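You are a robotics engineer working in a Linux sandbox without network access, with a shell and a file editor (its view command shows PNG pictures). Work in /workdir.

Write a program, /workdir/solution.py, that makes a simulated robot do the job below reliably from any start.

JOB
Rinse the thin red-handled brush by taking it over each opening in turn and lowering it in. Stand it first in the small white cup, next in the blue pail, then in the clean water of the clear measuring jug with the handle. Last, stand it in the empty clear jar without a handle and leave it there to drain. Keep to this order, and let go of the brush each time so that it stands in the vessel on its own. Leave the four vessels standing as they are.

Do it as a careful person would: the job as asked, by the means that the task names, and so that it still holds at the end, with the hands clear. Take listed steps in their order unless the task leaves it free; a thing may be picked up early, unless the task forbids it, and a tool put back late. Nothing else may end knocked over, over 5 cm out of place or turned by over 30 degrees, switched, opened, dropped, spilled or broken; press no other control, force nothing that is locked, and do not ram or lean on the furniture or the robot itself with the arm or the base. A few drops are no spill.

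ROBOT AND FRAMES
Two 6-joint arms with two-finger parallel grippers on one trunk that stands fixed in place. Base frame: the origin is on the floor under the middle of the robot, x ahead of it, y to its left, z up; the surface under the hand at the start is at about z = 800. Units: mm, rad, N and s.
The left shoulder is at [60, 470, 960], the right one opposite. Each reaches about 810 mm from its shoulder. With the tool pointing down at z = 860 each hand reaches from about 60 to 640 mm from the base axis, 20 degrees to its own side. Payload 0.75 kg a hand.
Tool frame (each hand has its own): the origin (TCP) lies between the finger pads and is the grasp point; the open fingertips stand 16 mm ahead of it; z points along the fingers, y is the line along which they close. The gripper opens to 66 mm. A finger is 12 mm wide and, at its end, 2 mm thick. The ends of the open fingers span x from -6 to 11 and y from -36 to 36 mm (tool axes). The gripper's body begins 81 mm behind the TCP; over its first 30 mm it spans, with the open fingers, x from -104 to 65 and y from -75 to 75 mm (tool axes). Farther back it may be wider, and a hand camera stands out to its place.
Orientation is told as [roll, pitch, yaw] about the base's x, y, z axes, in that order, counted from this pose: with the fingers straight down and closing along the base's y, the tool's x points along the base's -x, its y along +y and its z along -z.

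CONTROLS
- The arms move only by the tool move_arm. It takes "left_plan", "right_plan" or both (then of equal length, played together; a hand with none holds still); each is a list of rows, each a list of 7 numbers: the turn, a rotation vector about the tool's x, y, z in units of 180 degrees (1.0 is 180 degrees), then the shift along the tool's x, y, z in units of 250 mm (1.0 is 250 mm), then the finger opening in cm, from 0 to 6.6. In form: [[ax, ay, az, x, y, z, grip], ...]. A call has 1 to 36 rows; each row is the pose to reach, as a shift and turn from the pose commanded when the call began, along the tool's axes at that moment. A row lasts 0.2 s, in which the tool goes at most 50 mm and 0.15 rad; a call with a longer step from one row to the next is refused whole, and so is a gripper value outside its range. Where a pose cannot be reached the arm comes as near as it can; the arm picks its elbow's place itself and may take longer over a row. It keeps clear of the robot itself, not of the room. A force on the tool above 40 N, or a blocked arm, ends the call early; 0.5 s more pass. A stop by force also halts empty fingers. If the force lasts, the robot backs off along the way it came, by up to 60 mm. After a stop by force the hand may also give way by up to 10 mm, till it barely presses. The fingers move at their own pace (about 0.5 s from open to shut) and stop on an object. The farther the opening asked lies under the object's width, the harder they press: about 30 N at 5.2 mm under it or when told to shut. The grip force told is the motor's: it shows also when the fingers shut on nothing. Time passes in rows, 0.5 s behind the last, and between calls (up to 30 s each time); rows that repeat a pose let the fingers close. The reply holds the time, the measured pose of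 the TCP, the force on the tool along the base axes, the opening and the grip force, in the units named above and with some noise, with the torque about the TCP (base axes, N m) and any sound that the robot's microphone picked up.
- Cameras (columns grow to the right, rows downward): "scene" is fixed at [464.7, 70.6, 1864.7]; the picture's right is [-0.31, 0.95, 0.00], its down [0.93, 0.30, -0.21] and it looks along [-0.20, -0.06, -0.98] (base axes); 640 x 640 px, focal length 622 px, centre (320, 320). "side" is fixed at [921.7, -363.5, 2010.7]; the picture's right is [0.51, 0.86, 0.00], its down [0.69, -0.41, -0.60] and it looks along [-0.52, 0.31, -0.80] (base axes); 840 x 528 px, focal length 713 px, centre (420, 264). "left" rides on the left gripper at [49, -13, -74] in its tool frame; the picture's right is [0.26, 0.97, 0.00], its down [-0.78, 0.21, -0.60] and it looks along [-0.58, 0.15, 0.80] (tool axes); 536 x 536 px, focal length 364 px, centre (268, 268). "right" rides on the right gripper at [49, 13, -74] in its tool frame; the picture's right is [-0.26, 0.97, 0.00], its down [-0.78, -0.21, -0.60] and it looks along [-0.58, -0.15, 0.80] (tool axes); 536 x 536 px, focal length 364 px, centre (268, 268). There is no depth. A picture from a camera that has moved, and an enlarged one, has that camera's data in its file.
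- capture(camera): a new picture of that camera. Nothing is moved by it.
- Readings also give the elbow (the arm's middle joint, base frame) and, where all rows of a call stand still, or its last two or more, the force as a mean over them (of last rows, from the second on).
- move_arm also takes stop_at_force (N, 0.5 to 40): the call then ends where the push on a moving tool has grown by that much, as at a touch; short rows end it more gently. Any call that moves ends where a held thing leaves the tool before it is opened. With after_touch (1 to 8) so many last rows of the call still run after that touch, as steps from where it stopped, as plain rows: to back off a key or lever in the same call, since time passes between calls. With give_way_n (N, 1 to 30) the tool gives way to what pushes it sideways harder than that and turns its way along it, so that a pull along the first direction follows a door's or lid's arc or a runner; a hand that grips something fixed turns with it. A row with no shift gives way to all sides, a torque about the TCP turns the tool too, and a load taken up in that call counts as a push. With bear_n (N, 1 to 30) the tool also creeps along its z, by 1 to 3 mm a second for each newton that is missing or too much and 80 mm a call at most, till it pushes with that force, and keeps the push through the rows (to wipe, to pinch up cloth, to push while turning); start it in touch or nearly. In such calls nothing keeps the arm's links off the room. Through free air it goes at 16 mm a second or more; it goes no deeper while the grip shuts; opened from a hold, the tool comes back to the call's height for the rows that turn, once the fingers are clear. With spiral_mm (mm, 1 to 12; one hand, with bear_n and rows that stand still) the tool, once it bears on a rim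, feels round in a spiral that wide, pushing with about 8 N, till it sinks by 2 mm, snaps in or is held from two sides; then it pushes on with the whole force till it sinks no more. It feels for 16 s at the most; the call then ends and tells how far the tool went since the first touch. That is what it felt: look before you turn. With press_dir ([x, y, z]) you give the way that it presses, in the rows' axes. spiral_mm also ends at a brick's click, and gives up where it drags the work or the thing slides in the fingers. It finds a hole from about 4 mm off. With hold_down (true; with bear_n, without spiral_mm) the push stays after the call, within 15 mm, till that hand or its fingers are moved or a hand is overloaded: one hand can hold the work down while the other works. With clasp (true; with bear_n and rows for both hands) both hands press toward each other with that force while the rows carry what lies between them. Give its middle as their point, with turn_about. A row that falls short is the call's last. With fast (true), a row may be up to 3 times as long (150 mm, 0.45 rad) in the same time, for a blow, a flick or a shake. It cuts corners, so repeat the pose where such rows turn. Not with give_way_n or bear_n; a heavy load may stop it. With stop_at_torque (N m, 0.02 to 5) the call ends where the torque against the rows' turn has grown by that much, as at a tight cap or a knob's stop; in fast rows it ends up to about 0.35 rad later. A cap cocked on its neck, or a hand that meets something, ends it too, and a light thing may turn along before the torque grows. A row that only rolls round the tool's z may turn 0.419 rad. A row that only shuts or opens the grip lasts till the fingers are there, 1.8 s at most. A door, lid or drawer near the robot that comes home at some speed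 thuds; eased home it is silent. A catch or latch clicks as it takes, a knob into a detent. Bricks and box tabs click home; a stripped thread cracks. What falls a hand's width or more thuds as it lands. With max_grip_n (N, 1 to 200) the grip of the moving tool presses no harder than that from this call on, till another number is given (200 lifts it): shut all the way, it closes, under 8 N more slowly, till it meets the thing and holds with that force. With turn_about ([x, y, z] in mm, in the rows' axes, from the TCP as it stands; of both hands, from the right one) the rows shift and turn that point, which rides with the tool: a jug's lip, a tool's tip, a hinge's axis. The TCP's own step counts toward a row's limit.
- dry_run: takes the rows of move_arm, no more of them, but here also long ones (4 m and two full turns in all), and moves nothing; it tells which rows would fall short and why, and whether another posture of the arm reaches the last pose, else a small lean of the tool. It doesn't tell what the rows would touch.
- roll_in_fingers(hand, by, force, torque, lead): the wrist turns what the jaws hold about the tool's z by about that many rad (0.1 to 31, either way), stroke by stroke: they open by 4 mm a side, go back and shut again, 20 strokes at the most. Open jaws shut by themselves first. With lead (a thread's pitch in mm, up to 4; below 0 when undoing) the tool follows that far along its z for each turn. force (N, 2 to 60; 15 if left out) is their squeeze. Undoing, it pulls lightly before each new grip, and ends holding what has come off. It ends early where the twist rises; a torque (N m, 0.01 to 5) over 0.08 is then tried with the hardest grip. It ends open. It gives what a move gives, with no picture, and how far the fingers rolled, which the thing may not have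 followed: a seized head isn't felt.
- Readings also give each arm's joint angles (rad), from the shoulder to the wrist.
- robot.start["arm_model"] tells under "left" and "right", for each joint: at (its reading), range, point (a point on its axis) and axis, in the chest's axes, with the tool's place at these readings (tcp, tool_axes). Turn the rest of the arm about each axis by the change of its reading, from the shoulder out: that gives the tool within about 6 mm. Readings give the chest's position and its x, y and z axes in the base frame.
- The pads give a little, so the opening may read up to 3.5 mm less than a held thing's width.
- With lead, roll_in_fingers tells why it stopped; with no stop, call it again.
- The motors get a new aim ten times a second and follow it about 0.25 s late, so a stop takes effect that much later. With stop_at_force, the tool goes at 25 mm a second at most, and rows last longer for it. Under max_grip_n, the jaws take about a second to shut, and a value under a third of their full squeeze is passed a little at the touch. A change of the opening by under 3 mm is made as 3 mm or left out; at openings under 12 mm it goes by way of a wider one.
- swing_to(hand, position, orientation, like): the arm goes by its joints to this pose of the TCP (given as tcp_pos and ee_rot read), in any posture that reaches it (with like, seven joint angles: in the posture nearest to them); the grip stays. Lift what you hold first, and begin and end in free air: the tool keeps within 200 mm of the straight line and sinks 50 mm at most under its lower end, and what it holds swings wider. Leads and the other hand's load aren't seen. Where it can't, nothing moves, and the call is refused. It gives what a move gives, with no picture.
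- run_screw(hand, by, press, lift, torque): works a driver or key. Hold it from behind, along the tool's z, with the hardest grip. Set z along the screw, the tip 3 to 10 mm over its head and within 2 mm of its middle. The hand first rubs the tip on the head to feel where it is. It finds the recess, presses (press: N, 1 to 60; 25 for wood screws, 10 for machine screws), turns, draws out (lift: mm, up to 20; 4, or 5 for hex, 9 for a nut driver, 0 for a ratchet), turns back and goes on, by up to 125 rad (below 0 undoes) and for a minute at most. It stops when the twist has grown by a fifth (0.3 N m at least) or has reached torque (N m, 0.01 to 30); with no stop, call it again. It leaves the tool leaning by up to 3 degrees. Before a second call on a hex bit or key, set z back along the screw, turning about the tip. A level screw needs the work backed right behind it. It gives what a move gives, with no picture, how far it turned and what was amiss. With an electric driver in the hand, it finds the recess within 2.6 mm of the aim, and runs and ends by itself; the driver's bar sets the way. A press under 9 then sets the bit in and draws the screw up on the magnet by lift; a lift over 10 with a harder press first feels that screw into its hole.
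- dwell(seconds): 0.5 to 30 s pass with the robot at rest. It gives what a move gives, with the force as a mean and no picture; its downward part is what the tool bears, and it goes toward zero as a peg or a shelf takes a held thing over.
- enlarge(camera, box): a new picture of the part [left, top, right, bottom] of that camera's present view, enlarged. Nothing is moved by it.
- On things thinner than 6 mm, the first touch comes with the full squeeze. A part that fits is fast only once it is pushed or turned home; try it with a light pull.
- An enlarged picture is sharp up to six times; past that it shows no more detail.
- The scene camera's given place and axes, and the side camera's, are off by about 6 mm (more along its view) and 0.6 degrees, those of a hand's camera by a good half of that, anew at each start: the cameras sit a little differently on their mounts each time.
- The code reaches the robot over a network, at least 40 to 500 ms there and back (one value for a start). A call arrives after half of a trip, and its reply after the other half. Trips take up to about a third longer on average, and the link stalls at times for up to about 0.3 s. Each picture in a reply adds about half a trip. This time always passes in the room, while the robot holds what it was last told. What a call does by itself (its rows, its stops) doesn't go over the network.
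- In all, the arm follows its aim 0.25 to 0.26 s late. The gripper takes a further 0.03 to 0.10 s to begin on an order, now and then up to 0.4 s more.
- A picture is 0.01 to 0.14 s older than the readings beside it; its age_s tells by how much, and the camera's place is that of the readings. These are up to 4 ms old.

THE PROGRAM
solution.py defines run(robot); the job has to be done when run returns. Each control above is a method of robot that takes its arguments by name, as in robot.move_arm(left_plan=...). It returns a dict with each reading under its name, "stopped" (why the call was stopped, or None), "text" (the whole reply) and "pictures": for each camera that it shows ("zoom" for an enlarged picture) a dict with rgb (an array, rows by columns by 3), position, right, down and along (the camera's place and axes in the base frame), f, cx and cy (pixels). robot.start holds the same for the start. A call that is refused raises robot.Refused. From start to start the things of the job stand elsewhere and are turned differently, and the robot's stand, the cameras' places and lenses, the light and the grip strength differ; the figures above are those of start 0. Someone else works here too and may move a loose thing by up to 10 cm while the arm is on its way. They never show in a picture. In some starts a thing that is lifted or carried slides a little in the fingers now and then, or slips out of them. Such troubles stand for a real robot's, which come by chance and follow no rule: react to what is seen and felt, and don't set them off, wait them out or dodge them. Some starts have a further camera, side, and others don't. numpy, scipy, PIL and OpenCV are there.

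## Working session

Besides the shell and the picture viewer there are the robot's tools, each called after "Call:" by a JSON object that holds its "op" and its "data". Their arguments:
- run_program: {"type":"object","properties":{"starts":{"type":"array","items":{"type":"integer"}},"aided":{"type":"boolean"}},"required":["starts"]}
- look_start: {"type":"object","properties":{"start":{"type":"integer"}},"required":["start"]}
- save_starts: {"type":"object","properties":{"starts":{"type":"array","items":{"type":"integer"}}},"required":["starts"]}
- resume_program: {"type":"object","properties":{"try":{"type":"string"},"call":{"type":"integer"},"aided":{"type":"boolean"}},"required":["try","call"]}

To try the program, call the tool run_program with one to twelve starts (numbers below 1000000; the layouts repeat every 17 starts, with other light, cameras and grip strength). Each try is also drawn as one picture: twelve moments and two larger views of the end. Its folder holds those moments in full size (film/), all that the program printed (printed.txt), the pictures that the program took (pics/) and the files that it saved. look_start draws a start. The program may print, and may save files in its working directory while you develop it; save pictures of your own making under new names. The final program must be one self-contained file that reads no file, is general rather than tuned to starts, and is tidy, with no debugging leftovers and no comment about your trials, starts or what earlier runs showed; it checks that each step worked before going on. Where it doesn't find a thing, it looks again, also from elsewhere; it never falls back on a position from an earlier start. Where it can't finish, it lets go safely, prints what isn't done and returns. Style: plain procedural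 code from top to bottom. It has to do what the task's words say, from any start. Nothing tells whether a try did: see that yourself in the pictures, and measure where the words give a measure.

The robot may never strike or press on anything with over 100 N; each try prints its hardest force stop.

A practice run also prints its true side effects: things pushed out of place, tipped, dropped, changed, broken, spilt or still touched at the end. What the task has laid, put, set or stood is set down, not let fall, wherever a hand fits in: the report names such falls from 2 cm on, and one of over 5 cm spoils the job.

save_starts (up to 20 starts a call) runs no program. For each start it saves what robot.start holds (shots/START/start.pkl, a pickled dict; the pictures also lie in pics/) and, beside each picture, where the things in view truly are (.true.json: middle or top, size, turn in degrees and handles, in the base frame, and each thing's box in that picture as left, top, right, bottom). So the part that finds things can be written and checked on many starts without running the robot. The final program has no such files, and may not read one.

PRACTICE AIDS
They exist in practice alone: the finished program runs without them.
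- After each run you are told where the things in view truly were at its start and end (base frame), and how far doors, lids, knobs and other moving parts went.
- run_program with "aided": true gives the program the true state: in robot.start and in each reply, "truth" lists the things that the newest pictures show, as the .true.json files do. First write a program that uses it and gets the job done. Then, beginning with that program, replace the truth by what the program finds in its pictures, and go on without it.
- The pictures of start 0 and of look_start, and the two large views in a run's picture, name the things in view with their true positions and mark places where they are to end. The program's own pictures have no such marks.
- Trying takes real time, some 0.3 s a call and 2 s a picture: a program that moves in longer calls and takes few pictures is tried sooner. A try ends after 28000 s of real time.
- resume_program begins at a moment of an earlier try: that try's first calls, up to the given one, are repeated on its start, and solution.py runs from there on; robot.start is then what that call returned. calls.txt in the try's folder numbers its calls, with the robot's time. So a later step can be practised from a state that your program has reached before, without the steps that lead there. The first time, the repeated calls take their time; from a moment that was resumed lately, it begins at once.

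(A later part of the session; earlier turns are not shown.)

```bash
cd /workdir && cat src/a_head.py src/b_kin.py
```

```text
import cv2
import numpy as np
from scipy.ndimage import maximum_filter
from scipy.spatial import cKDTree
from scipy.spatial.transform import Rotation

TABLE = 800.0
UP = np.array([0.0, 0.0, 1.0])
TOOL_DOWN = np.diag([-1.0, 1.0, -1.0])
HANDS = ("right", "left")
OTHER = {"right": "left", "left": "right"}
SIDE = {"right": 1, "left": -1}

# Heights above the table and radii in mm. "water" and "ears" (handle, wire loop) are (height, radius);
# "corner" is how far from the middle of the floor the bristles of a leaning brush come to rest.
VESSELS = {
    "cup": dict(height=71, inner=32.6, outer=35.3, foot=25, water=(35, 27.8), ears=None, corner=19, clear=False),
    "pail": dict(height=112, inner=81.3, outer=87.2, foot=72, water=(52, 74.8), ears=(98, 115), corner=65, clear=False),
    "jug": dict(height=145, inner=58.2, outer=60, foot=49.5, water=(31, 49.7), ears=(130, 100), corner=44, clear=True),
    "jar": dict(height=170, inner=44.5, outer=49.5, foot=46.5, water=None, ears=None, corner=40, clear=True),
}
ORDER = ("cup", "pail", "jug", "jar")
FLOOR = TABLE + 2.5
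LYING = TABLE + 4.7
WORK_AREA = np.array([[190.0, 660.0], [-480.0, 500.0]])
BRUSH_SUPPORT = 20
NOTABLE_SHIFT = 15.0
TRANSFERS = 16

# The brush, measured from the butt of its handle.
BRUSH_LENGTH = 210.0
HANDLE_LENGTH = 145.0
PROFILE = ([0, 4, 33, 57, 87, 105, 145, 195, 210], [2.3, 2.65, 3.5, 4.0, 4.5, 4.8, 4.3, 3.6, 0.5])

WIDE, AJAR, CLOSING = 66.0, 30.0, 13.0
STANDOFF = 65.0
HOVER = 38.0
FINGER_X = 3.0
FINGER_CORNERS = np.array([[8.3, 0.2, 17.6], [-2.1, 0.1, 17.6], [13.9, 16.5, -14], [-12.9, 3.0, -14],
                           [10, 4, 20], [21, 0, -62], [21, 45, -58], [12, 45, -40], [-20, 0, -70], [-20, 45, -70]])
FINGER_END = np.array([[7.9, 0.1, 17.6], [7.9, 1.4, 17.6], [-1.5, 0.1, 17.6], [-1.5, 1.4, 17.6],
                       [14.2, 3.7, -14], [14.2, 15.5, -14], [-13.5, 3.7, -14], [-13.5, 15.5, -14]])
JOINT_LOW = np.array([-2.9, -1.6, 0.55, -2.9, 0.2, -2.9])
JOINT_HIGH = np.array([2.9, 1.15, 2.9, 2.9, 2.12, 2.9])

# Choices for the planner. A pinch is a station along the brush and the angle between brush and fingers;
# a stance is the azimuth of the lean, the gap left to the rim and the roll of the hand round the brush.
LYING_PINCHES = ([9, 20, 45, 70, 95, 115, 140, 160, 178], [-135, -120, -100, -80, -68, -55, -45, 45, 55, 68, 80, 100, 120, 135])
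STANDING_PINCHES = ([10, 20, 35, 55, 75], [-75, -55, -35, -15, 15, 35, 55, 75])
ROLLS = np.radians(np.arange(0, 360, 15))
STANCES = np.array([(azimuth, gap, roll) for azimuth in ROLLS for gap in (6, 18, 32) for roll in ROLLS])


# ---------------------------------------------------------------- geometry and kinematics

def unit(v):
    return v / (np.linalg.norm(v, axis=-1, keepdims=True) + 1e-12)


def turn(axis, angle):
    """Rotation matrices about the y (1) or z (2) axis for an array of angles."""
    angle = np.asarray(angle, float)
    R = np.zeros(angle.shape + (3, 3))
    i, j = (axis + 1) % 3, (axis + 2) % 3
    R[..., axis, axis] = 1
    R[..., i, i] = R[..., j, j] = np.cos(angle)
    R[..., j, i] = np.sin(angle)
    R[..., i, j] = -np.sin(angle)
    return R


def rotate(R, v):
    return np.einsum("...ij,...j->...i", R, v)


def from_rotvec(w):
    return Rotation.from_rotvec(w).as_matrix()


def to_rotvec(R):
    return Rotation.from_matrix(R).as_rotvec()


def attitude(azimuth, lean, roll):
    """A frame whose z points down along a rod that leans towards the azimuth."""
    return turn(2, azimuth) @ turn(1, lean) @ turn(2, roll) @ np.diag([1.0, -1.0, -1.0])


def lean_of(axis):
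    return np.arctan2(-axis[..., 1], -axis[..., 0]), np.arccos(np.clip(-axis[..., 2], -1, 1))


def brush_radius(s):
    return np.interp(s, *PROFILE)


def make_arm(start, hand):
    model = start["arm_model"][hand]
    shoulder, elbow, wrist = np.array(model["point"])[[1, 3, 5]]
    bend = np.arccos(unit(elbow - shoulder) @ unit(wrist - elbow))
    arm = dict(name=hand, shoulder=shoulder + start["chest position"], upper=np.linalg.norm(elbow - shoulder),
               fore=np.linalg.norm(wrist - elbow), tool=np.linalg.norm(model["tcp"] - wrist),
               crank=model["at"][3] - bend, signs=np.array([SIDE[hand], 1, 1, SIDE[hand], 1, SIDE[hand]]),
               shift=np.zeros(3), twist=np.eye(3), errors=[], unsure=2.8, seen_at=np.zeros(6), mount=None,
               bias=np.zeros((2, 6)), opening=WIDE, held=None)
    note_readings(arm, start)
    arm["command"] = arm["q"] - joint_lag(arm, arm["q"]).mean(0)
    return arm


def note_readings(arm, reply):
    hand = arm["name"]
    arm["p"] = np.array(reply[hand + "_tcp_pos"], float)
    arm["R"] = Rotation.from_euler("xyz", reply[hand + "_ee_rot"]).as_matrix() @ TOOL_DOWN
    arm["q"] = np.delete(reply[hand + "_joint angles"], 2) * arm["signs"]
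    arm["width"] = reply[hand + "_gripper_width"]
    if not has_grip(arm):
        arm["held"] = None


def has_grip(arm):
    return 1.5 < arm["width"] < 13


def forward(arm, q):
    """Tool position, tool axes and elbow position as the motors would read them."""
    base = turn(2, q[..., 0])
    elbow = arm["shoulder"] + arm["upper"] * (base @ turn(1, q[..., 1] + arm["crank"]))[..., 2]
    forearm = base @ turn(1, q[..., 1] + q[..., 2])
    R = forearm @ turn(2, q[..., 3]) @ turn(1, q[..., 4]) @ turn(2, q[..., 5])
    return elbow + arm["fore"] * forearm[..., 2] + arm["tool"] * R[..., 2], R, elbow


def true_pose(arm, q=None):
    """Where the tool really is, by the last correction that its camera gave."""
    p, R = (arm["p"], arm["R"]) if q is None else forward(arm, q)[:2]
    return p + arm["shift"], arm["twist"] @ R


def error_map(arm):
    """How offsets in the joints, and a shift of the whole arm, shift and twist the tool in the present posture."""
    p, R, _ = forward(arm, arm["q"] + 1e-3 * np.eye(7, 6, -1))
    return np.c_[1e3 * np.c_[p[1:] - p[0], to_rotvec(R[1:] @ R[0].T)].T, np.eye(6, 3)]


def tool_error(arm):
    return np.r_[arm["shift"], to_rotvec(arm["twist"])]


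def usual_error(arm):
    """The shift and twist to be expected in the present posture, from those that were seen well in other postures."""
    rows = np.vstack([np.eye(9, 10) / np.repeat([0.015, 0.045, 7], 3)[:, None]]
                     + [error / np.repeat([2.5, 0.012], 3)[:, None] for error in arm["errors"]])
    return error_map(arm) @ np.linalg.lstsq(rows[:, :-1], rows[:, -1], rcond=None)[0]


def inverse(arm, p, R):
    """Joint angles that really bring the tool to p, R; out of reach, the elbow comes out straight."""
    R = arm["twist"].T @ R
    w = p - arm["shift"] - arm["tool"] * R[..., 2] - arm["shoulder"]
    a, b = arm["upper"], arm["fore"]
    bend = np.arccos(np.clip(((w * w).sum(-1) - a * a - b * b) / (2 * a * b), -1, 1))
    waist = np.arctan2(w[..., 1], w[..., 0])
    upper = np.arctan2(np.hypot(w[..., 0], w[..., 1]), w[..., 2]) - np.arctan2(b * np.sin(bend), a + b * np.cos(bend))
    M = np.swapaxes(turn(2, waist) @ turn(1, upper + bend), -1, -2) @ R
    return np.stack([waist, upper - arm["crank"], bend + arm["crank"], np.arctan2(M[..., 1, 2], M[..., 0, 2]),
                     np.arccos(np.clip(M[..., 2, 2], -1, 1)), np.arctan2(M[..., 2, 1], -M[..., 2, 0])], -1)


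def joint_room(q):
    return np.minimum(q - JOINT_LOW, JOINT_HIGH - q).min(-1)


def gripper_balls(opening):
    """Balls (x, y, z, radius) in tool axes that cover the fingers, and those that cover the rest of the hand."""
    fingers = [(FINGER_X - 0.05 * back + sx * (3 + 0.27 * back), sy * (opening / 2 + 2.4 + 0.24 * back), 14 - back,
                3 + 0.135 * back) for back in (0, 6, 13, 21, 30, 41, 54, 69) for sx in (-1, 1) for sy in (-1, 1)]
    body = [(0, y, -96, 26) for y in (-58, -29, 0, 29, 58)]
    body += [(0, 0, -128, 36), (0, 0, -165, 36), (0, 0, -200, 42), (-48, 0, -118, 20),
             (-86, -8, -107, 32), (-86, 8, -107, 32), (55, -12, -81, 17), (55, 12, -81, 17)]
    return np.array(fingers, float), np.array(body, float)


def on_fingers(arm, points):
    """Where points of a finger, told from the middle of its pad, are on each of the two fingers."""
    p, R = true_pose(arm)
    return [p + ((points + [0, arm["width"] / 2, 0]) * [1, side, 1]) @ R.T for side in (-1, 1)]


def gap_to_segment(r, z, a, b):
    dr, dz = b[0] - a[0], b[1] - a[1]
    t = np.clip(((r - a[0]) * dr + (z - a[1]) * dz) / (dr * dr + dz * dz), 0, 1)
    return np.hypot(r - a[0] - t * dr, z - a[1] - t * dz)


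def gap_to_vessels(places, P):
    """Distance from points to the nearest wall or handle of any vessel."""
    gap = np.full(P.shape[:-1], 500.0)
    for name, xy in places.items():
        v = VESSELS[name]
        r, z = np.hypot(P[..., 0] - xy[0], P[..., 1] - xy[1]), P[..., 2] - TABLE
        wall = (v["outer"] - v["inner"]) / 2
        gap = np.minimum(gap, gap_to_segment(r, z, (v["foot"], 0), (v["inner"] + wall, v["height"] - wall)) - wall)
        if v["ears"]:
            gap = np.minimum(gap, gap_to_segment(r, z, (v["outer"], v["ears"][0]), v["ears"][::-1]) - 3)
    return gap


def gap_to_furniture(P):
    """Height of points above the table, or above the plate that carries the arms."""
    return np.minimum(P[..., 2] - TABLE, np.maximum(P[..., 0] - 215, P[..., 2] - 860))


def arm_balls(arm, q, opening):
    """Centres and radii of the balls that cover fingers, hand and forearm, and which belong to the fingers."""
    fingers, body = gripper_balls(opening)
    balls = np.vstack([fingers, body])
    p, R = true_pose(arm, q)
    P = p[..., None, :] + balls[:, :3] @ np.swapaxes(R, -1, -2)
    wrist, elbow = (p - arm["tool"] * R[..., 2])[..., None, :], forward(arm, q)[2][..., None, :]
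    forearm = wrist + (elbow - wrist) * np.linspace(0.15, 1, 6)[:, None]
    return np.concatenate([P, forearm], -2), np.r_[balls[:, 3], [40] * 6], np.arange(len(balls) + 6) < len(fingers)


def brush_points(butt, axis, count=22):
    return butt[..., None, :] + axis[..., None, :] * np.linspace(0, BRUSH_LENGTH, count)[:, None]


def tip_of(brush):
    return brush[0] + BRUSH_LENGTH * brush[1]


def held_brush(arm, q=None):
    p, R = true_pose(arm, q)
    return p + rotate(R, arm["held"][0]), rotate(R, arm["held"][1])


# ---------------------------------------------------------------- moving

def joint_lag(arm, q):
    """Where each sticky joint comes to rest, relative to its command, after turning forwards and backwards."""
    return arm["bias"] + [[-0.003, 0.002, -0.001, -0.003, -0.003, -0.005],
                          [0.003, 0.027 + 0.018 * max(q[1], -0.2), 0.014, 0.005, 0.004, 0.003]]


def move_rows(robot, arm, rows):
    """Returns whether the arm got through all the rows."""
    try:
        reply = robot.move_arm(**{arm["name"] + "_plan": rows})
    except robot.Refused as refusal:
        print("A move was refused:", refusal)
        return False
    note_readings(arm, reply)
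    if reply["stopped"]:
        arm["command"] = arm["q"] - joint_lag(arm, arm["q"]).mean(0)
    return not reply["stopped"]


def follow(robot, arm, waypoints, step, free=True):
    """Leads the joints through the waypoints, ahead of their lag, and learns that lag from a move in free air."""
    q, way, commands = arm["q"], np.zeros(6), [arm["command"]]
    for goal in waypoints:
        turning = np.abs(goal - q) > 0.0012
        way, q = np.where(turning, np.sign(goal - q), way), np.where(turning, goal, q)
        forwards, backwards = q - joint_lag(arm, q)
        command = np.where(turning, np.where(way > 0, forwards, backwards), np.clip(commands[-1], backwards, forwards))
        p, R, _ = forward(arm, np.linspace(commands[-1], command, 17))
        length = np.linalg.norm(np.diff(p, axis=0), axis=1).max() * 16
        angle = np.linalg.norm(to_rotvec(np.swapaxes(R[:-1], 1, 2) @ R[1:]), axis=1).max() * 16
        commands += list(np.linspace(commands[-1], command, int(max(length / step, angle / min(0.13, step / 200))) + 2)[1:])
    commands[-1:] = [commands[-1] + share * (commands[-2] - commands[-1]) for share in (0.35, 0.08, 0, 0)]
    for first in range(0, len(commands) - 1, 22):
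        part = np.array(commands[first:first + 23])
        p, R, _ = forward(arm, part)
        rows = np.c_[to_rotvec(R[0].T @ R[1:]) / np.pi, (p[1:] - p[0]) @ R[0] / 250, [arm["opening"] / 10] * len(p[1:])]
        if not move_rows(robot, arm, rows.tolist()):
            return False
        arm["command"] = part[-1]
    if free:
        bias = arm["bias"] + 0.8 * np.clip(arm["q"] - q, -0.015, 0.015) * [way > 0, way < 0]
        arm.update(command=arm["command"] + bias.mean(0), bias=bias - bias.mean(0))
    return True


def slide_to(robot, arm, p, R, step=12.0, free=True):
    """Moves the tool along a straight line to a true pose."""
    p0, R0 = true_pose(arm)
    w = to_rotvec(R0.T @ R)
    t = np.linspace(0, 1, int(max(np.linalg.norm(p - p0) / 18, np.linalg.norm(w) / 0.09)) + 2)[1:, None]
    return follow(robot, arm, inverse(arm, p0 + (p - p0) * t, R0 @ from_rotvec(w * t)), step, free)


def settle_at(robot, arm, p, R):
    """Slides to a true pose, and goes on correcting while the readings show the tool short of it."""
    for _ in range(3):
        if not slide_to(robot, arm, p, R):
            return False
        if np.linalg.norm(true_pose(arm)[0] - p) < 1.5:
            break
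    return True


def feel_down(robot, arm, p, R, ease=1.0):
    """Sinks in small steps through a pose near the table until the tool is held up, and eases off by some mm."""
    for height in np.arange(min(12, true_pose(arm)[0][2] - p[2] - 3), -16, -3):
        before = true_pose(arm)[0][2]
        moved = slide_to(robot, arm, p + height * UP, R, free=False)
        now = true_pose(arm)[0][2]
        if not moved or (before - now < 1.2 and now > p[2] + height + 2.5):
            break
    p, R = true_pose(arm)
    return slide_to(robot, arm, p + ease * UP, R, free=False)


def set_fingers(robot, arm, opening):
    arm["opening"] = opening
    return any(move_rows(robot, arm, [[0, 0, 0, 0, 0, 0, opening / 10]]) for _ in range(3))


def free_space(world, arm, q):
    """The gap between the arm, with what it holds, and everything else, in each of these postures."""
    P, radii, _ = arm_balls(arm, q, arm["opening"])
    gap = (np.minimum(gap_to_vessels(world["places"], P), gap_to_furniture(P)) - radii).min(-1)
    if arm["held"] is not None:
        B = brush_points(*held_brush(arm, q))
        gap = np.minimum(gap, np.minimum(gap_to_vessels(world["places"], B), gap_to_furniture(B)).min(-1) - 4)
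    elif world["brush"] is not None:
        B = brush_points(*world["brush"], 12)
        gap = np.minimum(gap, (np.linalg.norm(P[:, :, None] - B, axis=-1).min(-1) - radii).min(-1))
    other = world["arms"][OTHER[arm["name"]]]
    Q, other_radii, _ = arm_balls(other, other["q"], other["opening"])
    return np.minimum(gap, (np.linalg.norm(P[:, :, None] - Q, axis=-1) - other_radii - radii[:, None]).min((1, 2)) - 30)


def route_margin(world, arm, route):
    """How much more free space than needed there is along a route; less is needed near its ends."""
    q = np.vstack([np.linspace(a, b, 45) for a, b in zip(route, route[1:])])
    gap = free_space(world, arm, q)
    way = np.r_[0, np.cumsum(np.linalg.norm(np.diff(forward(arm, q)[0], axis=0), axis=1))]
    return (gap - np.minimum(np.minimum(gap[0] + way / 4, gap[-1] + (way[-1] - way) / 4) - 2, 40)).min()


def travel(robot, world, arm, goal):
    """Goes to a posture by the lowest route that keeps clear of everything."""
    routes = [[arm["q"], goal]]
    for lift in (0.06, 0.12, 0.2, 0.3, 0.45, 0.6):
        raised = np.array([0, -lift, 0, 0, 0, 0])
        routes.append([arm["q"], (arm["q"] + goal) / 2 + raised, goal])
        routes.append([arm["q"], arm["q"] + raised, goal + raised, goal])
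    margins = []
    for route in routes:
        margins.append(route_margin(world, arm, route))
        if margins[-1] >= 0:
            break
    return follow(robot, arm, routes[int(np.argmax(margins))][1:], 35.0)
```

```bash
cd /workdir && cat src/c_plan.py src/e_job.py
```

```text
# ---------------------------------------------------------------- planning

def pinch_hold(station, angle, depth):
    """Butt and axis, in tool axes, of a brush pinched at a station along it, at an angle to the fingers."""
    axis = np.array([np.sin(np.radians(angle)), 0, np.cos(np.radians(angle))])
    return np.array([FINGER_X, 0, depth]) - station * axis, axis


def tool_for(hold, tip, axis, roll):
    """Tool pose that gives the held brush this tip and axis; roll turns the hand round the brush."""
    x = unit(np.cross([0, 1, 0], hold[1]))
    R = attitude(*lean_of(axis), roll) @ np.array([x, np.cross(hold[1], x), hold[1]])
    return tip - rotate(R, tip_of(hold)), R


def above(world, name):
    return np.r_[world["places"][name], TABLE + VESSELS[name]["height"] + HOVER]


def posture_cost(world, arm, hold, brush, roll, raised):
    """Cost of each way to stand by the brush, hold it and have it raised: high where space or joint range is short."""
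    p, R = tool_for(hold, tip_of(brush), brush[1], roll)
    q = inverse(arm, np.stack([p, p - STANDOFF * R[..., 2], p + raised - tip_of(brush)]), R)
    room = joint_room(q).min(0)
    able = (room > 0.04) & (np.ptp(q, axis=0).max(-1) < 1.2)
    q, room, R = q[:, able], room[able], R[able]
    gap = np.inf
    for postures, opening in ((q, AJAR), (q[:1], CLOSING)):
        P, radii, fingers = arm_balls(arm, postures, opening)
        gaps = gap_to_vessels(world["places"], P) - radii
        gap = np.minimum(gap, np.where(fingers, 3 * gaps, np.minimum(gaps, gap_to_furniture(P) - radii)).min((0, 2)))
    cost = np.full(able.shape, np.inf)
    cost[able] = (np.where(gap > 3, np.maximum(0, 30 - gap) / 9, np.inf) ** 2 + (np.maximum(0, 0.3 - room) / 0.12) ** 2
                  + (np.maximum(0, 0.95 - q[..., 2].min(0)) / 0.3) ** 2 + (np.maximum(0, 0.6 - q[..., 4].min(0)) / 0.25) ** 2
                  + 0.3 * q[0, :, 3] ** 2 + 2 * (1 + R[:, 2, 2]) ** 2 + 2 * R[:, 2, 1] ** 2)
    return cost


def stance(world, name, azimuth, gap):
    """The brush as it is let go: bristles near the corner of the floor, shaft a gap short of the rim."""
    return leaning_brush(world["places"], name, azimuth, VESSELS[name]["corner"] - 5, gap)


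def placing_costs(world, arm, hold, name):
    """Cost of each of the stances in which the held brush may be stood in a vessel."""
    azimuth, gap, roll = STANCES.T
    brush = stance(world, name, azimuth, gap)
    resting = leaning_brush(world["places"], name, azimuth, VESSELS[name]["corner"])
    sinking = BRUSH_LENGTH / 2 * (resting[1][:, 2] - brush[1][:, 2])
    others = {other: xy for other, xy in world["places"].items() if other != name}
    crowding = np.maximum(0, 45 - gap_to_vessels(others, brush_points(*brush, 6)).min(-1))
    return posture_cost(world, arm, hold, brush, roll, above(world, name)) + (sinking / 8) ** 2 + (crowding / 10) ** 2


def pick_options(world, brush, source, target, onward, lying=False):
    """For each hand and hold, the cost, by pose of the brush and roll, of taking it to the target and on from there."""
    options = []
    brush = brush[0][..., None, :], brush[1][..., None, :]
    raised, sideways = above(world, source) if source else tip_of(brush) + 40 * UP, np.abs(np.sin(ROLLS))
    for arm in world["arms"].values():
        for station, angle in grid(*(LYING_PINCHES if lying else STANDING_PINCHES)):
            if target and station > HANDLE_LENGTH:
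                continue
            hold = pinch_hold(station, angle, 15 if lying else 7)
            cost = posture_cost(world, arm, hold, brush, ROLLS, raised)
            cost += (max(0, 44 - np.linalg.norm(brush_points(*hold) - arm["mount"][0], axis=1).min()) / 10) ** 2
            if lying:
                cost += ((station - 100) / 42) ** 2 + 10 * (not 50 < abs(angle) < 90)
                cost += np.where(sideways < 0.55, 60 * sideways, np.inf)
            else:
                cost += ((station - 55) / 26) ** 2
            if target and np.isfinite(cost).any():
                cost += (placing_costs(world, arm, hold, target) + onward).min()
            if np.isfinite(cost).any():
                options.append((cost, arm, hold))
    return options


def onward_costs(world, name):
    """Cost, for each of the stances in a vessel, of taking the brush on from there through the vessels that remain."""
    if name not in ORDER[:-1]:
        return 0
    following = ORDER[ORDER.index(name) + 1]
    brush = leaning_brush(world["places"], name, ROLLS, VESSELS[name]["corner"])
    cost = np.full(len(ROLLS), 60.0)
    for option in pick_options(world, brush, name, following, onward_costs(world, following)):
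        cost = np.minimum(cost, option[0].min(1))
    cost = np.minimum(cost - cost.min(), 20)
    return np.interp(STANCES[:, 0], ROLLS, 0.7 * cost + 0.15 * (np.roll(cost, 1) + np.roll(cost, -1)))


def plan_pick(world, target, onward):
    """The best hand, hold and roll for taking the brush to the target (or just for taking it up), or None."""
    brush = world["brush"]
    options = pick_options(world, brush, vessel_holding(world["places"], brush), target, onward, is_lying(brush))
    if not options:
        return None
    cost, arm, hold = min(options, key=lambda option: option[0].min())
    return arm, hold, ROLLS[cost.argmin()]


def plan_lift(world, arm, source, p, R):
    """Where the tool goes from p, R with the brush: over the middle of its vessel, or else up by the clearest way."""
    if source:
        return above(world, source) - R @ tip_of(arm["held"])
    shifts = grid([-60, -25, 0, 25, 60], [-60, -25, 0, 25, 60], [60, 110])
    q = inverse(arm, p + np.linspace(0.4, 1, 5)[:, None, None] * shifts, R)
    crowding = np.maximum(0, 30 - free_space(world, arm, q.reshape(-1, 6))).reshape(5, -1)
    cost = (crowding ** 2).sum(0) + np.linalg.norm(shifts - 110 * UP, axis=1) + 1e5 * (joint_room(q).min(0) < 0.02)
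    return p + shifts[cost.argmin()]


def plan_stance(world, arm, name, onward):
    """Azimuth, gap and roll of the best stance for the brush as it is held, or None."""
    azimuth, gap, roll = STANCES.T
    q = inverse(arm, *tool_for(arm["held"], above(world, name), stance(world, name, azimuth, gap)[1], roll))
    cost = placing_costs(world, arm, arm["held"], name) + onward + 0.4 * np.abs(q - arm["q"]).sum(1)
    return STANCES[cost.argmin()] if np.isfinite(cost.min()) else None


def plan_lay_down(world, arm, name):
    """Tool pose that lays the held brush, as flat as may be, on a free part of the table near the named vessel."""
    spots = np.array(list(world["places"].values()))
    xs, ys = np.linspace(spots[:, 0].min(), spots[:, 0].max(), 6), np.arange(spots[:, 1].min() - 200, spots[:, 1].max() + 200, 40)
    x, y, azimuth, slope, roll = grid(xs, ys, ROLLS[::2], np.radians([0, 12, 25, 45]), [0, np.pi]).T
    axis = attitude(azimuth, np.pi / 2 - slope, 0)[..., 2]
    tip = np.c_[x, y, LYING + 0 * x] + BRUSH_LENGTH / 2 * axis * [1, 1, 0]
    brush = tip - BRUSH_LENGTH * axis, axis
    crowding = np.maximum(0, 80 - gap_to_vessels(world["places"], brush_points(*brush, 8)).min(-1))
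    cost = np.minimum(posture_cost(world, arm, arm["held"], brush, roll, tip + 110 * UP), 1000)
    cost += (crowding / 10) ** 2 + 60 * slope + np.hypot(x - world["places"][name][0], y - world["places"][name][1]) / 100
    cost += 1000 * (gap_to_vessels(world["places"], tip * [1, 1, 0] + TABLE * UP) < 10)
    best = cost.argmin()
    return tool_for(arm["held"], tip[best], axis[best], roll[best])


# ---------------------------------------------------------------- the job

def park(robot, world, arm, y=500.0, x=400.0):
    """Puts a hand aside, with its camera looking along the row of vessels."""
    side = -SIDE[arm["name"]]
    goal = inverse(arm, np.array([x, side * y, TABLE + 360]), attitude(side * np.pi / 2, 0.55, 0))
    if np.abs(goal - arm["q"]).max() > 0.15:
        travel(robot, world, arm, goal)
    if arm["held"] is None and arm["opening"] != WIDE:
        set_fingers(robot, arm, WIDE)


def survey(robot, world):
    """Finds the vessels and the brush with the hands out of the way, from other spots too if need be."""
    for y, x in ((500, 400), (380, 300), (330, 430), (560, 330)):
        for arm in world["arms"].values():
            park(robot, world, arm, y, x)
            if arm["mount"] is None:
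                picture = robot.capture(camera=arm["name"])["pictures"][arm["name"]]
                arm["mount"] = calibrate_mount(robot.start, arm["name"], picture)
        look(robot, world)
        if expected_brush(world) is not None and len(world["seen"]) == len(ORDER):
            break
    return expected_brush(world) is not None and len(world["places"]) == len(ORDER)


def let_go(robot, arm):
    """Opens the fingers and draws them back."""
    set_fingers(robot, arm, AJAR)
    p, R = true_pose(arm)
    slide_to(robot, arm, p - STANDOFF * R[:, 2], R, 18.0)


def pick(robot, world, arm, hold, roll):
    """Takes the brush up. Returns whether it is in the fingers."""
    source, lying = vessel_holding(world["places"], world["brush"]), is_lying(world["brush"])
    set_fingers(robot, arm, AJAR)
    p, R = tool_for(hold, tip_of(world["brush"]), world["brush"][1], roll)
    if not (travel(robot, world, arm, inverse(arm, p - STANDOFF * R[:, 2], R)) and look_closely(robot, world, source)):
        return False
    p, R = tool_for(hold, tip_of(world["brush"]), world["brush"][1], roll)
    there = settle_at(robot, arm, p - 22 * R[:, 2], R) and look_closely(robot, world, source)
    if there:
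        p, R = tool_for(hold, tip_of(world["brush"]), world["brush"][1], roll)
        there = feel_down(robot, arm, p, R) if lying else settle_at(robot, arm, p, R)
    if there and lying and abs(R[2, 1]) > 0.1:
        # With the hand leaning sideways, only the lower finger is on the table, and it rises from it as it closes.
        there = set_fingers(robot, arm, CLOSING) and feel_down(robot, arm, p, R, -2.0)
    thickness = 2 * brush_radius(-hold[0] @ hold[1])
    if there and set_fingers(robot, arm, 0) and has_grip(arm) and arm["width"] < thickness + 2:
        arm["held"] = hold
        arm["shift"] = arm["shift"] + lying * (p - true_pose(arm)[0]) * UP
        slide_to(robot, arm, p + 20 * UP, R)
        if arm["held"] is not None:
            slide_to(robot, arm, plan_lift(world, arm, source, p, R), R, 16.0)
        look_closely(robot, world)
    if arm["held"] is None:
        let_go(robot, arm)
    return arm["held"] is not None


def lower(robot, world, arm, name, azimuth, gap, roll):
    """Lowers the brush from over the opening until its bristles are seen on the floor. Returns whether they are."""
    for height, leeway in ((VESSELS[name]["height"] + HOVER, None), (25, 4), (0, 6), (0, 9), (0, 12)):
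        brush = stance(world, name, azimuth, gap)
        way = above(world, name) - tip_of(brush)
        p, R = tool_for(arm["held"], tip_of(brush) + way * min(1, height / way[2]), brush[1], roll)
        if not slide_to(robot, arm, p, R, free=height > 0) or (leeway and not look_closely(robot, world, name)):
            break
        if arm["held"] is None:
            break
        if leeway and vessel_holding(world["places"], world["brush"]) == name and tip_of(world["brush"])[2] < FLOOR + leeway:
            return True
    if arm["held"] is not None:
        p, R = true_pose(arm)
        slide_to(robot, arm, p + UP * max(0, above(world, name)[2] - tip_of(held_brush(arm))[2]), R)
    return False


def stand(robot, world, arm, name, onward):
    """Carries the held brush over a vessel's opening, lowers it in and lets go. Returns whether it came to that."""
    surveyed = False
    for _ in range(7):
        choice = None if arm["held"] is None else plan_stance(world, arm, name, onward)
        if choice is None:
            break
        azimuth, gap, roll = choice
        pose = tool_for(arm["held"], above(world, name), stance(world, name, azimuth, gap)[1], roll)
        arrived = travel(robot, world, arm, inverse(arm, *pose))
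        as_expected = look_closely(robot, world, name)
        if arm["held"] is None:
            break
        if world["brush"] is None or not (name in world["seen"] or surveyed):
            surveyed = survey(robot, world)
        elif arrived and as_expected and lower(robot, world, arm, name, *choice):
            let_go(robot, arm)
            world["brush"] = leaning_brush(world["places"], name, azimuth, VESSELS[name]["corner"])
            robot.dwell(seconds=2)
            look_closely(robot, world, name)
            return True
    return False


def lay_down(robot, world, arm, name):
    """Brings the held brush down on to the table."""
    p, R = plan_lay_down(world, arm, name)
    travel(robot, world, arm, inverse(arm, p + 110 * UP, R))
    slide_to(robot, arm, p + 25 * UP, R)
    feel_down(robot, arm, p, R)


def transfer(robot, world, names):
    """Takes the brush to the first of the named vessels that it can be brought to, or else to a better place on the table.

    Returns the vessel in which it has been stood, or None."""
    for skipped, target in enumerate(names + (None,)):
        onward = onward_costs(world, target)
        plan = plan_pick(world, target, onward)
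        if plan:
            break
    else:
        return None
    arm = plan[0]
    nearest = max(SIDE[arm["name"]] * y for y in (world["places"][target or names[0]][1], world["brush"][0][1]))
    park(robot, world, world["arms"][OTHER[arm["name"]]], np.clip(nearest + 480, 300, 550))
    if not (look(robot, world) and pick(robot, world, *plan)):
        return None
    for name in names[skipped:]:
        if arm["held"] is not None and stand(robot, world, arm, name, onward if name == target else onward_costs(world, name)):
            return name
    if arm["held"] is not None:
        lay_down(robot, world, arm, names[0])
    let_go(robot, arm)
    return None


def run(robot):
    world = dict(places={}, seen=[], gone=[], brush=None, scene=camera_pose(robot.start["pictures"]["scene"]),
                 arms={hand: make_arm(robot.start, hand) for hand in HANDS})
    if not survey(robot, world):
        missing = [name for name in ORDER if name not in world["places"]] + ["brush"] * (world["brush"] is None)
        print("Nothing done. Not found:", ", ".join(missing))
        return
    # A step counts once the brush is seen standing where it was set down. From an earlier vessel, the rinsing goes on anew.
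    step = 0
    for _ in range(TRANSFERS):
        stood = transfer(robot, world, ORDER[step::-1])
        confirmed = stood in ORDER[:-1] and stood == vessel_holding(world["places"], world["brush"])
        if not (confirmed or survey(robot, world)):
            break
        name = vessel_holding(world["places"], world["brush"])
        if name in ORDER[:step] or name == stood == ORDER[step]:
            step = ORDER.index(name) + 1
        if step == len(ORDER):
            print("Done: the brush has stood in the cup, the pail and the jug, and is left in the jar.")
            return
    print("Not done: the brush has yet to be stood in the", ", ".join(ORDER[step:]))
```

```bash
cd /workdir && sed -n 1,290p src/d_see.py
```

```text
# ---------------------------------------------------------------- pictures
# Pixels and directions in a picture are complex numbers: column + 1j * row.

def edge_keys(pixel, normal, fold):
    direction = normal ** fold * (6 if fold == 2 else 40)
    return np.c_[pixel.real, pixel.imag, direction.real, direction.imag]


def find_edges(image, floor, blur, fold, allowed=True):
    """Edge points of an image, and a blurred map of their directions. With fold 1, the bright side matters."""
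    rows, columns = image.shape[:2]
    gy, gx = np.gradient(cv2.GaussianBlur(image, (0, 0), 1.1).reshape(rows, columns, -1), axis=(0, 1))
    tensor = ((gx + 1j * gy) ** 2).mean(2)
    strength, angle = np.abs(tensor) ** 0.5, np.angle(tensor) / 2
    nx, ny = np.cos(angle), np.sin(angle)
    x, y = np.meshgrid(np.arange(columns, dtype=np.float32), np.arange(rows, dtype=np.float32))
    ahead, behind = (cv2.remap(strength, x + k * nx, y + k * ny, cv2.INTER_LINEAR) for k in (1, -1))
    noise = np.percentile(strength, 35) + floor
    keep = allowed & (strength > ahead) & (strength >= behind) & (strength > 2.5 * noise)
    keep &= (x > 2) & (y > 2) & (x < columns - 3) & (y < rows - 3)
    normal = (nx + 1j * ny)[keep]
    pixel = (x + 1j * y)[keep] + 0.5 + 0.5j + normal * (ahead - behind)[keep] / (2 * strength - ahead - behind)[keep] / 2
    normal *= np.where((gx[..., 0] * nx + gy[..., 0] * ny)[keep] > 0, -1, 1)
    weight = 1 / (1 + (4 * noise / strength[keep]) ** 2)
    field = np.zeros((rows, columns, 2), np.complex64)
    field[keep] = normal[:, None] ** [-2, -4] * weight[:, None] * 1.25 * blur
    return dict(pixel=pixel, normal=normal, weight=weight, fold=fold, tree=cKDTree(edge_keys(pixel, normal, fold)),
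                field=cv2.GaussianBlur(field.view(np.float32), (0, 0), blur).view(np.complex64))


def free_pixels(view, brightness, arms):
    """Where the dark arms do not block the view."""
    near = np.zeros(brightness.shape, np.uint8)
    for arm in arms:
        shapes = on_fingers(arm, FINGER_CORNERS)
        if np.linalg.norm(true_pose(arm)[0] - view["C"]) > 120:
            shapes += [P + (radius + 8) * grid(*[[-1, 1]] * 3) for P, radius, _ in zip(*arm_balls(arm, arm["q"], arm["width"]))]
        for P in shapes:
            pixel, depth, _ = project(view, P, P)
            if depth.min() > 3:
                cv2.fillConvexPoly(near, cv2.convexHull(np.c_[pixel.real, pixel.imag].astype(np.int32)), 1)
    return ~maximum_filter((maximum_filter(near, 9) > 0) & (brightness < 0.55 * np.percentile(brightness, 92)), 7)


def make_view(picture, C, R, distance, arms=()):
    """A picture taken from C with axes R, prepared for finding things at about the given distance."""
    rgb = picture["rgb"].astype(np.float32)
    r, g, b = np.moveaxis(rgb, 2, 0)
    tint = np.minimum(r - g, r - 2 * g + b) / (r + g + b + 30)
    redness = np.clip((tint - 0.06) / 0.2, 0, 1)
    scale = picture["f"] / distance
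    bare = (g > 110) & (maximum_filter(cv2.blur(tint, (3, 3)), 2 * int(np.clip(2.5 * scale, 1, 8)) + 1) < 0.045)
    view = dict(C=C, R=R, f=picture["f"], centre=picture["cx"] + 1j * picture["cy"], fix=np.zeros(6), redness=redness, bare=bare)
    free = free_pixels(view, g, arms)
    return dict(view, free=free, any=find_edges(np.log(rgb + 25), 3e-4, np.clip(2 * scale, 1.2, 4), 2, free),
                red=find_edges(redness, 0.015, np.clip(3 * scale, 1.5, 12), 1), dark=find_edges(-np.log(r + 25), 3e-4, 1, 1))


def corrected(view, fix):
    """The view with its camera shifted and turned by six numbers."""
    return dict(view, C=view["C"] + fix[:3] - view["fix"][:3], fix=fix.copy(),
                R=from_rotvec(fix[3:]) @ from_rotvec(-view["fix"][3:]) @ view["R"])


def camera_pose(picture):
    axes = np.array([picture["right"], picture["down"], picture["along"]]).T
    return np.array(picture["position"], float), Rotation.from_matrix(axes).as_matrix()


def project(view, P, T):
    """Pixels, depths and normals in the picture of edge points P with tangents T."""
    d, t = (P - view["C"]) @ view["R"], T @ view["R"]
    depth = np.maximum(d[..., 2], 1e-3)
    u = (d[..., 0] + 1j * d[..., 1]) / depth
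    normal = t[..., 1] - 1j * t[..., 0] + 1j * u * t[..., 2]
    return u * view["f"] + view["centre"], depth, normal / (np.abs(normal) + 1e-9)


def sight_lines(view, pixel):
    u = (pixel - view["centre"]) / view["f"]
    return np.c_[u.real, u.imag, np.ones(len(u))] @ view["R"].T


def in_picture(view, pixel, margin=0):
    rows, columns = view["redness"].shape
    return (np.abs(pixel.real - columns / 2) < columns / 2 + margin) & (np.abs(pixel.imag - rows / 2) < rows / 2 + margin)


def sample(view, image, pixel):
    """Values of an image at these pixels; outside of it, those of its corner."""
    pixel = pixel * in_picture(view, pixel)
    return image[pixel.imag.astype(int), pixel.real.astype(int)]


def edge_score(view, kind, P, T):
    """For each model edge point, from about 0 to 1, how well the picture shows such an edge there."""
    pixel, _, normal = project(view, P, T)
    field, z = sample(view, view[kind]["field"], pixel), normal * normal
    return np.clip(((field[..., 0] + field[..., 1] * z) * z).real, -0.3, 1) * in_picture(view, pixel)


def match_edges(edges, pixel, normal, tolerance):
    """Distance to the nearest like edge along each normal, and how far to trust that match."""
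    if not len(edges["pixel"]):
        return np.zeros((2, len(pixel)))
    nearest = edges["tree"].query(edge_keys(pixel, normal, edges["fold"]))[1]
    gap = (edges["pixel"][nearest] - pixel) * normal.conj()
    alike = np.abs(np.angle((edges["normal"][nearest] * normal.conj()) ** edges["fold"])) < 0.65
    trust = alike * (np.abs(gap) < 2.5 * tolerance + 2) * edges["weight"][nearest]
    return np.array([gap.real, trust / (1 + (gap.real / tolerance) ** 2) ** 2])


# ---------------------------------------------------------------- outlines

def vessel_rings(name, spacing):
    """Points and tangents along the rim, foot and water line of a vessel that stands at the origin."""
    v = VESSELS[name]
    rings = [(v["height"], v["inner"]), (v["height"], v["outer"]), (0, v["foot"])] + [v["water"]] * bool(v["water"])
    z, r, a = np.array([(z, r, a) for z, r in rings for a in z + r + np.arange(0, 2 * np.pi, spacing / r)]).T
    return np.c_[r * np.cos(a), r * np.sin(a), TABLE + z], np.c_[-np.sin(a), np.cos(a), 0 * a]


def vessel_outline(name, xy, C):
    v = VESSELS[name]
    P, T = vessel_rings(name, 5)
    flare, offset = (v["inner"] + 2 - v["foot"]) / v["height"], C[:2] - xy
    cosine = (v["foot"] + flare * (C[2] - TABLE)) / np.linalg.norm(offset)
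    for side in (-1, 1) if cosine < 0.9 else ():
        a = np.arctan2(offset[1], offset[0]) + side * np.arccos(cosine)
        out, z = np.array([np.cos(a), np.sin(a), 0]), np.arange(8, v["height"] - 12, 7.0)[:, None]
        P = np.vstack([P, (v["foot"] + flare * z) * out + (TABLE + z) * UP])
        T = np.vstack([T, np.tile(UP + flare * out, (len(z), 1))])
    return P + np.r_[xy, 0], T


def brush_outline(C, butt, axis, count=24):
    """Points, tangents and stations along both flanks and across both ends of the red handle, as seen from C."""
    s = np.r_[np.tile(np.linspace(5, HANDLE_LENGTH - 5, count), 2), [0] * (count // 6), [HANDLE_LENGTH] * (count // 6)]
    sign = np.repeat([1, -1, 1, -1], [count, count, count // 6, count // 6])[:, None]
    flank = ((s > 0) & (s < HANDLE_LENGTH))[:, None]
    axis = axis[..., None, :]
    middle = butt[..., None, :] + s[:, None] * axis
    across = unit(np.cross(axis, middle - C))
    facing = np.cross(axis, across) * np.where(sign < 0, 1, -np.sign((axis * (middle - C)).sum(-1, keepdims=True)))
    P = middle + brush_radius(s)[:, None] * np.where(flank, sign * across, facing)
    return P, sign * np.where(flank, axis, across), s


def finger_outline(C, arm):
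    """Points and tangents round the ends of an arm's fingers as seen from C, where the hand itself does not hide them."""
    points, flanks = [np.zeros((0, 6))], []
    for corners in on_fingers(arm, FINGER_END):
        planes = unit(np.cross(corners - C, corners[:, None] - C))
        outer = ((planes @ (corners - C).T) < 1e-6).all(2) & ~np.eye(8, dtype=bool)
        flanks.append(planes[outer])
        for a, b in np.argwhere(outer):
            length = np.linalg.norm(np.cross(corners[b] - corners[a], unit(corners[a] - C)))
            t = np.arange(1.2, length - 1 if min(a, b) < 4 else 0, 2.5)[:, None] / length
            points.append(np.c_[corners[a] + t * (corners[b] - corners[a]), 0 * t + unit(corners[b] - corners[a])])
    P, T = np.split(np.vstack(points), 2, axis=1)
    centres, radii, fingers = arm_balls(arm, arm["q"], arm["width"])
    offsets, sight = centres[~fingers] - P[:, None], unit(C - P)[:, None]
    misses = np.linalg.norm(offsets - sight * np.maximum(0, (offsets * sight).sum(2, keepdims=True)), axis=2)
    clear = (misses > 0.9 * radii[~fingers]).all(1)
    for planes in flanks:
        clear &= ((P - C) @ planes.T > -0.01).any(1)
    return P[clear], T[clear]


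def hidden(places, P, C):
    """Which points lie behind the wall, or under the water, of a vessel that cannot be seen through."""
    result = np.zeros(len(P), bool)
    for name, xy in places.items():
        v = VESSELS[name]
        if v["clear"]:
            continue
        z = P[:, 2:] + (TABLE + v["height"] - P[:, 2:]) * np.linspace(0, 1, 10)
        along = np.clip((z - P[:, 2:]) / (C[2] - P[:, 2:]), 0, 1)[..., None]
        radius = np.linalg.norm(P[:, None, :2] + along * (C[:2] - P[:, None, :2]) - xy, axis=2)
        inside = radius < np.interp(z - TABLE, [0, v["height"]], [v["foot"] - 1.5, v["inner"] + 1])
        sunk = P[:, 2] < TABLE + v["water"][0] - 1
        result |= (P[:, 2] < TABLE + v["height"] - 1) & inside.any(1) & (sunk | ~inside.all(1))
    return result


def outlines(C, places, brush, arms=()):
    """Visible edge points and tangents of all things, and each point's share in the vessels, butt, bristles and hands."""
    parts, things = [], np.eye(8)
    for name, xy in places.items():
        P, T = vessel_outline(name, xy, C)
        parts.append((P, T, np.tile(things[ORDER.index(name)], (len(P), 1))))
    if brush is not None:
        P, T, s = brush_outline(C, *brush)
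        parts.append((P, T, np.c_[1 - s / BRUSH_LENGTH, s / BRUSH_LENGTH] @ things[4:6]))
    for arm in arms:
        P, T = finger_outline(C, arm)
        parts.append((P, T, np.tile(things[6 + HANDS.index(arm["name"])], (len(P), 1))))
    P, T, share = (np.vstack(part) for part in zip(*parts))
    visible = ~hidden(places, P, C)
    return P[visible], T[visible], share[visible]


# ---------------------------------------------------------------- fitting

def brush_ties(views, places, brush):
    """What is known of the brush beforehand, as weighted linear conditions on the moves of cameras, vessels and its ends."""
    ties = []

    def tie(station, direction, move, doubt, other=None, share=None):
        row = np.zeros(6 * len(views) + 18)
        row[-6:] = np.outer([1 - station / BRUSH_LENGTH, station / BRUSH_LENGTH], direction).ravel()
        if other is not None:
            row[other:other + len(share)] = -share
        ties.append(np.r_[row, move] / doubt)

    butt, axis = brush
    holders = [i for i, view in enumerate(views) if view["arm"] and view["arm"]["held"] is not None]
    name = vessel_holding(places, brush)
    tie(BRUSH_LENGTH, axis, 0, 0.1, -6, axis)
    if holders:
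        view = views[holders[0]]
        for station, doubts in ((0, (3, 1.2, 3)), (BRUSH_LENGTH, (5, 2.5, 5))):
            for direction, doubt in zip((view["R"] @ view["arm"]["mount"][1].T).T, doubts):
                carried = np.r_[direction, np.cross(butt + station * axis - view["C"], direction)]
                tie(station, direction, -carried @ view["fix"], doubt, 6 * holders[0], carried)
    elif is_lying(brush):
        tie(0, UP, LYING - butt[2], 0.6)
        tie(BRUSH_LENGTH, UP, LYING - tip_of(brush)[2], 0.6)
    elif name:
        v = VESSELS[name]
        station = (TABLE + v["height"] - butt[2]) / axis[2]
        offset = butt + station * axis - np.r_[places[name], TABLE + v["height"]]
        outward = unit(unit(offset) - (unit(offset) @ axis) * axis)
        gap = (v["inner"] * unit(offset) - offset) @ outward - brush_radius(station)
        vessel, toe = 6 * len(views) + 3 * ORDER.index(name), np.r_[tip_of(brush)[:2] - places[name], 0]
        tie(station, outward, gap, 2.5, vessel, outward)
        if np.linalg.norm(toe) > v["corner"] + 1:
            tie(BRUSH_LENGTH, unit(toe), v["corner"] + 1 - np.linalg.norm(toe), 2.5, vessel, unit(toe))
        tie(BRUSH_LENGTH, UP, FLOOR - tip_of(brush)[2], 1.0)
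    return np.array(ties)[:, :-1], np.array(ties)[:, -1]


def adjust(views, places, play, brush=None):
    """Moves cameras, vessels and brush, each within its doubt, until the outlines lie on the edges in the pictures.

    The unknowns are six per camera, three per vessel and per end of the brush, and how thick it looks in each view.
    The fingers of a hand, which the other cameras see, move with the hand's own camera."""
    first, last = 6 * len(views), 6 * len(views) + 18
    doubts = np.concatenate([view["doubt"] for view in views] + [[play, play, 0.01] * 4, [8] * 6, [0.5] * len(views)])
    A, b = np.diag(1 / doubts), np.zeros(len(doubts))
    if brush is not None:
        rows, moves = brush_ties(views, places, brush)
        A, b = np.vstack([A, np.pad(rows, ((0, 0), (0, len(views))))]), np.r_[b, moves]
    x = np.concatenate([view["fix"] for view in views] + [np.zeros(18 + len(views))])
    start, carry = x.copy(), np.vstack([np.eye(18, len(x), first), np.zeros((6, len(x)))])
    for i, view in enumerate(views[1:], 1):
        lever = true_pose(view["arm"])[0] - view["C"]
        carry[15 + 3 * i:18 + 3 * i, 6 * i:6 * i + 6] = np.c_[np.eye(3), np.cross(lever, np.eye(3))]
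    models = [outlines(view["C"], places, brush, [other["arm"] for other in views[1:] if other is not view]) for view in views]
    support, visible = np.zeros((len(views), 5)), np.zeros((len(views), 4))
    for loose, spare in ((7, 10), (6, 7), (5, 5), (4, 3), (3, 1.5), (2, 0.7), (2, 0.3), (1.5, 0.2), (1.5, 0.2)):
        H, g = A.T @ A, A.T @ (b - A @ x)
        for i, (P, T, share) in enumerate(models):
            view = corrected(views[i], x[6 * i:6 * i + 6])
            P = P + share @ (carry @ (x - start)).reshape(8, 3)
            pixel, depth, normal = project(view, P, T)
            red, dark, scale = share[:, 4:6].any(1), share[:, 6:].any(1), depth / view["f"]
            seen = in_picture(view, pixel) & (red | dark | sample(view, view["free"], pixel))
            pixel = pixel + red * x[last + i] * normal / scale
            tolerance = loose * np.hypot(0.6 * scale, 0.3) + spare * (red + 0.6 * dark)
            match = np.zeros((2, len(P)))
            for kind, k in (("any", seen & ~red & ~dark), ("red", seen & red), ("dark", seen & dark)):
                match[:, k] = match_edges(view[kind], pixel[k], normal[k], tolerance[k] / scale[k])
            skew = ((pixel - view["centre"]) * normal.conj()).real / view["f"]
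            plane = np.c_[normal.real, normal.imag, -skew * seen] @ view["R"].T
            J = (share[:, :, None] * plane[:, None]).reshape(-1, 24) @ carry
            J[:, 6 * i:6 * i + 6] = -np.c_[plane, np.cross(P - view["C"], plane)]
            J[:, last + i] = red
            weighted = J.T * match[1] * (1 + 4 * dark) / (2 * tolerance ** 2)
            H += weighted @ J
            g += weighted @ (match[0] * scale)
            support[i], visible[i] = match[1] @ np.c_[share[:, :4], red], seen @ share[:, :4]
        x += np.linalg.solve(H, g)
    moves = x[first:last].reshape(6, 3)
    views = [corrected(view, x[6 * i:6 * i + 6]) for i, view in enumerate(views)]
    places = {name: xy + moves[ORDER.index(name), :2] for name, xy in places.items()}
    if brush is not None:
        brush = brush[0] + moves[4], unit(BRUSH_LENGTH * brush[1] + moves[5] - moves[4])
```

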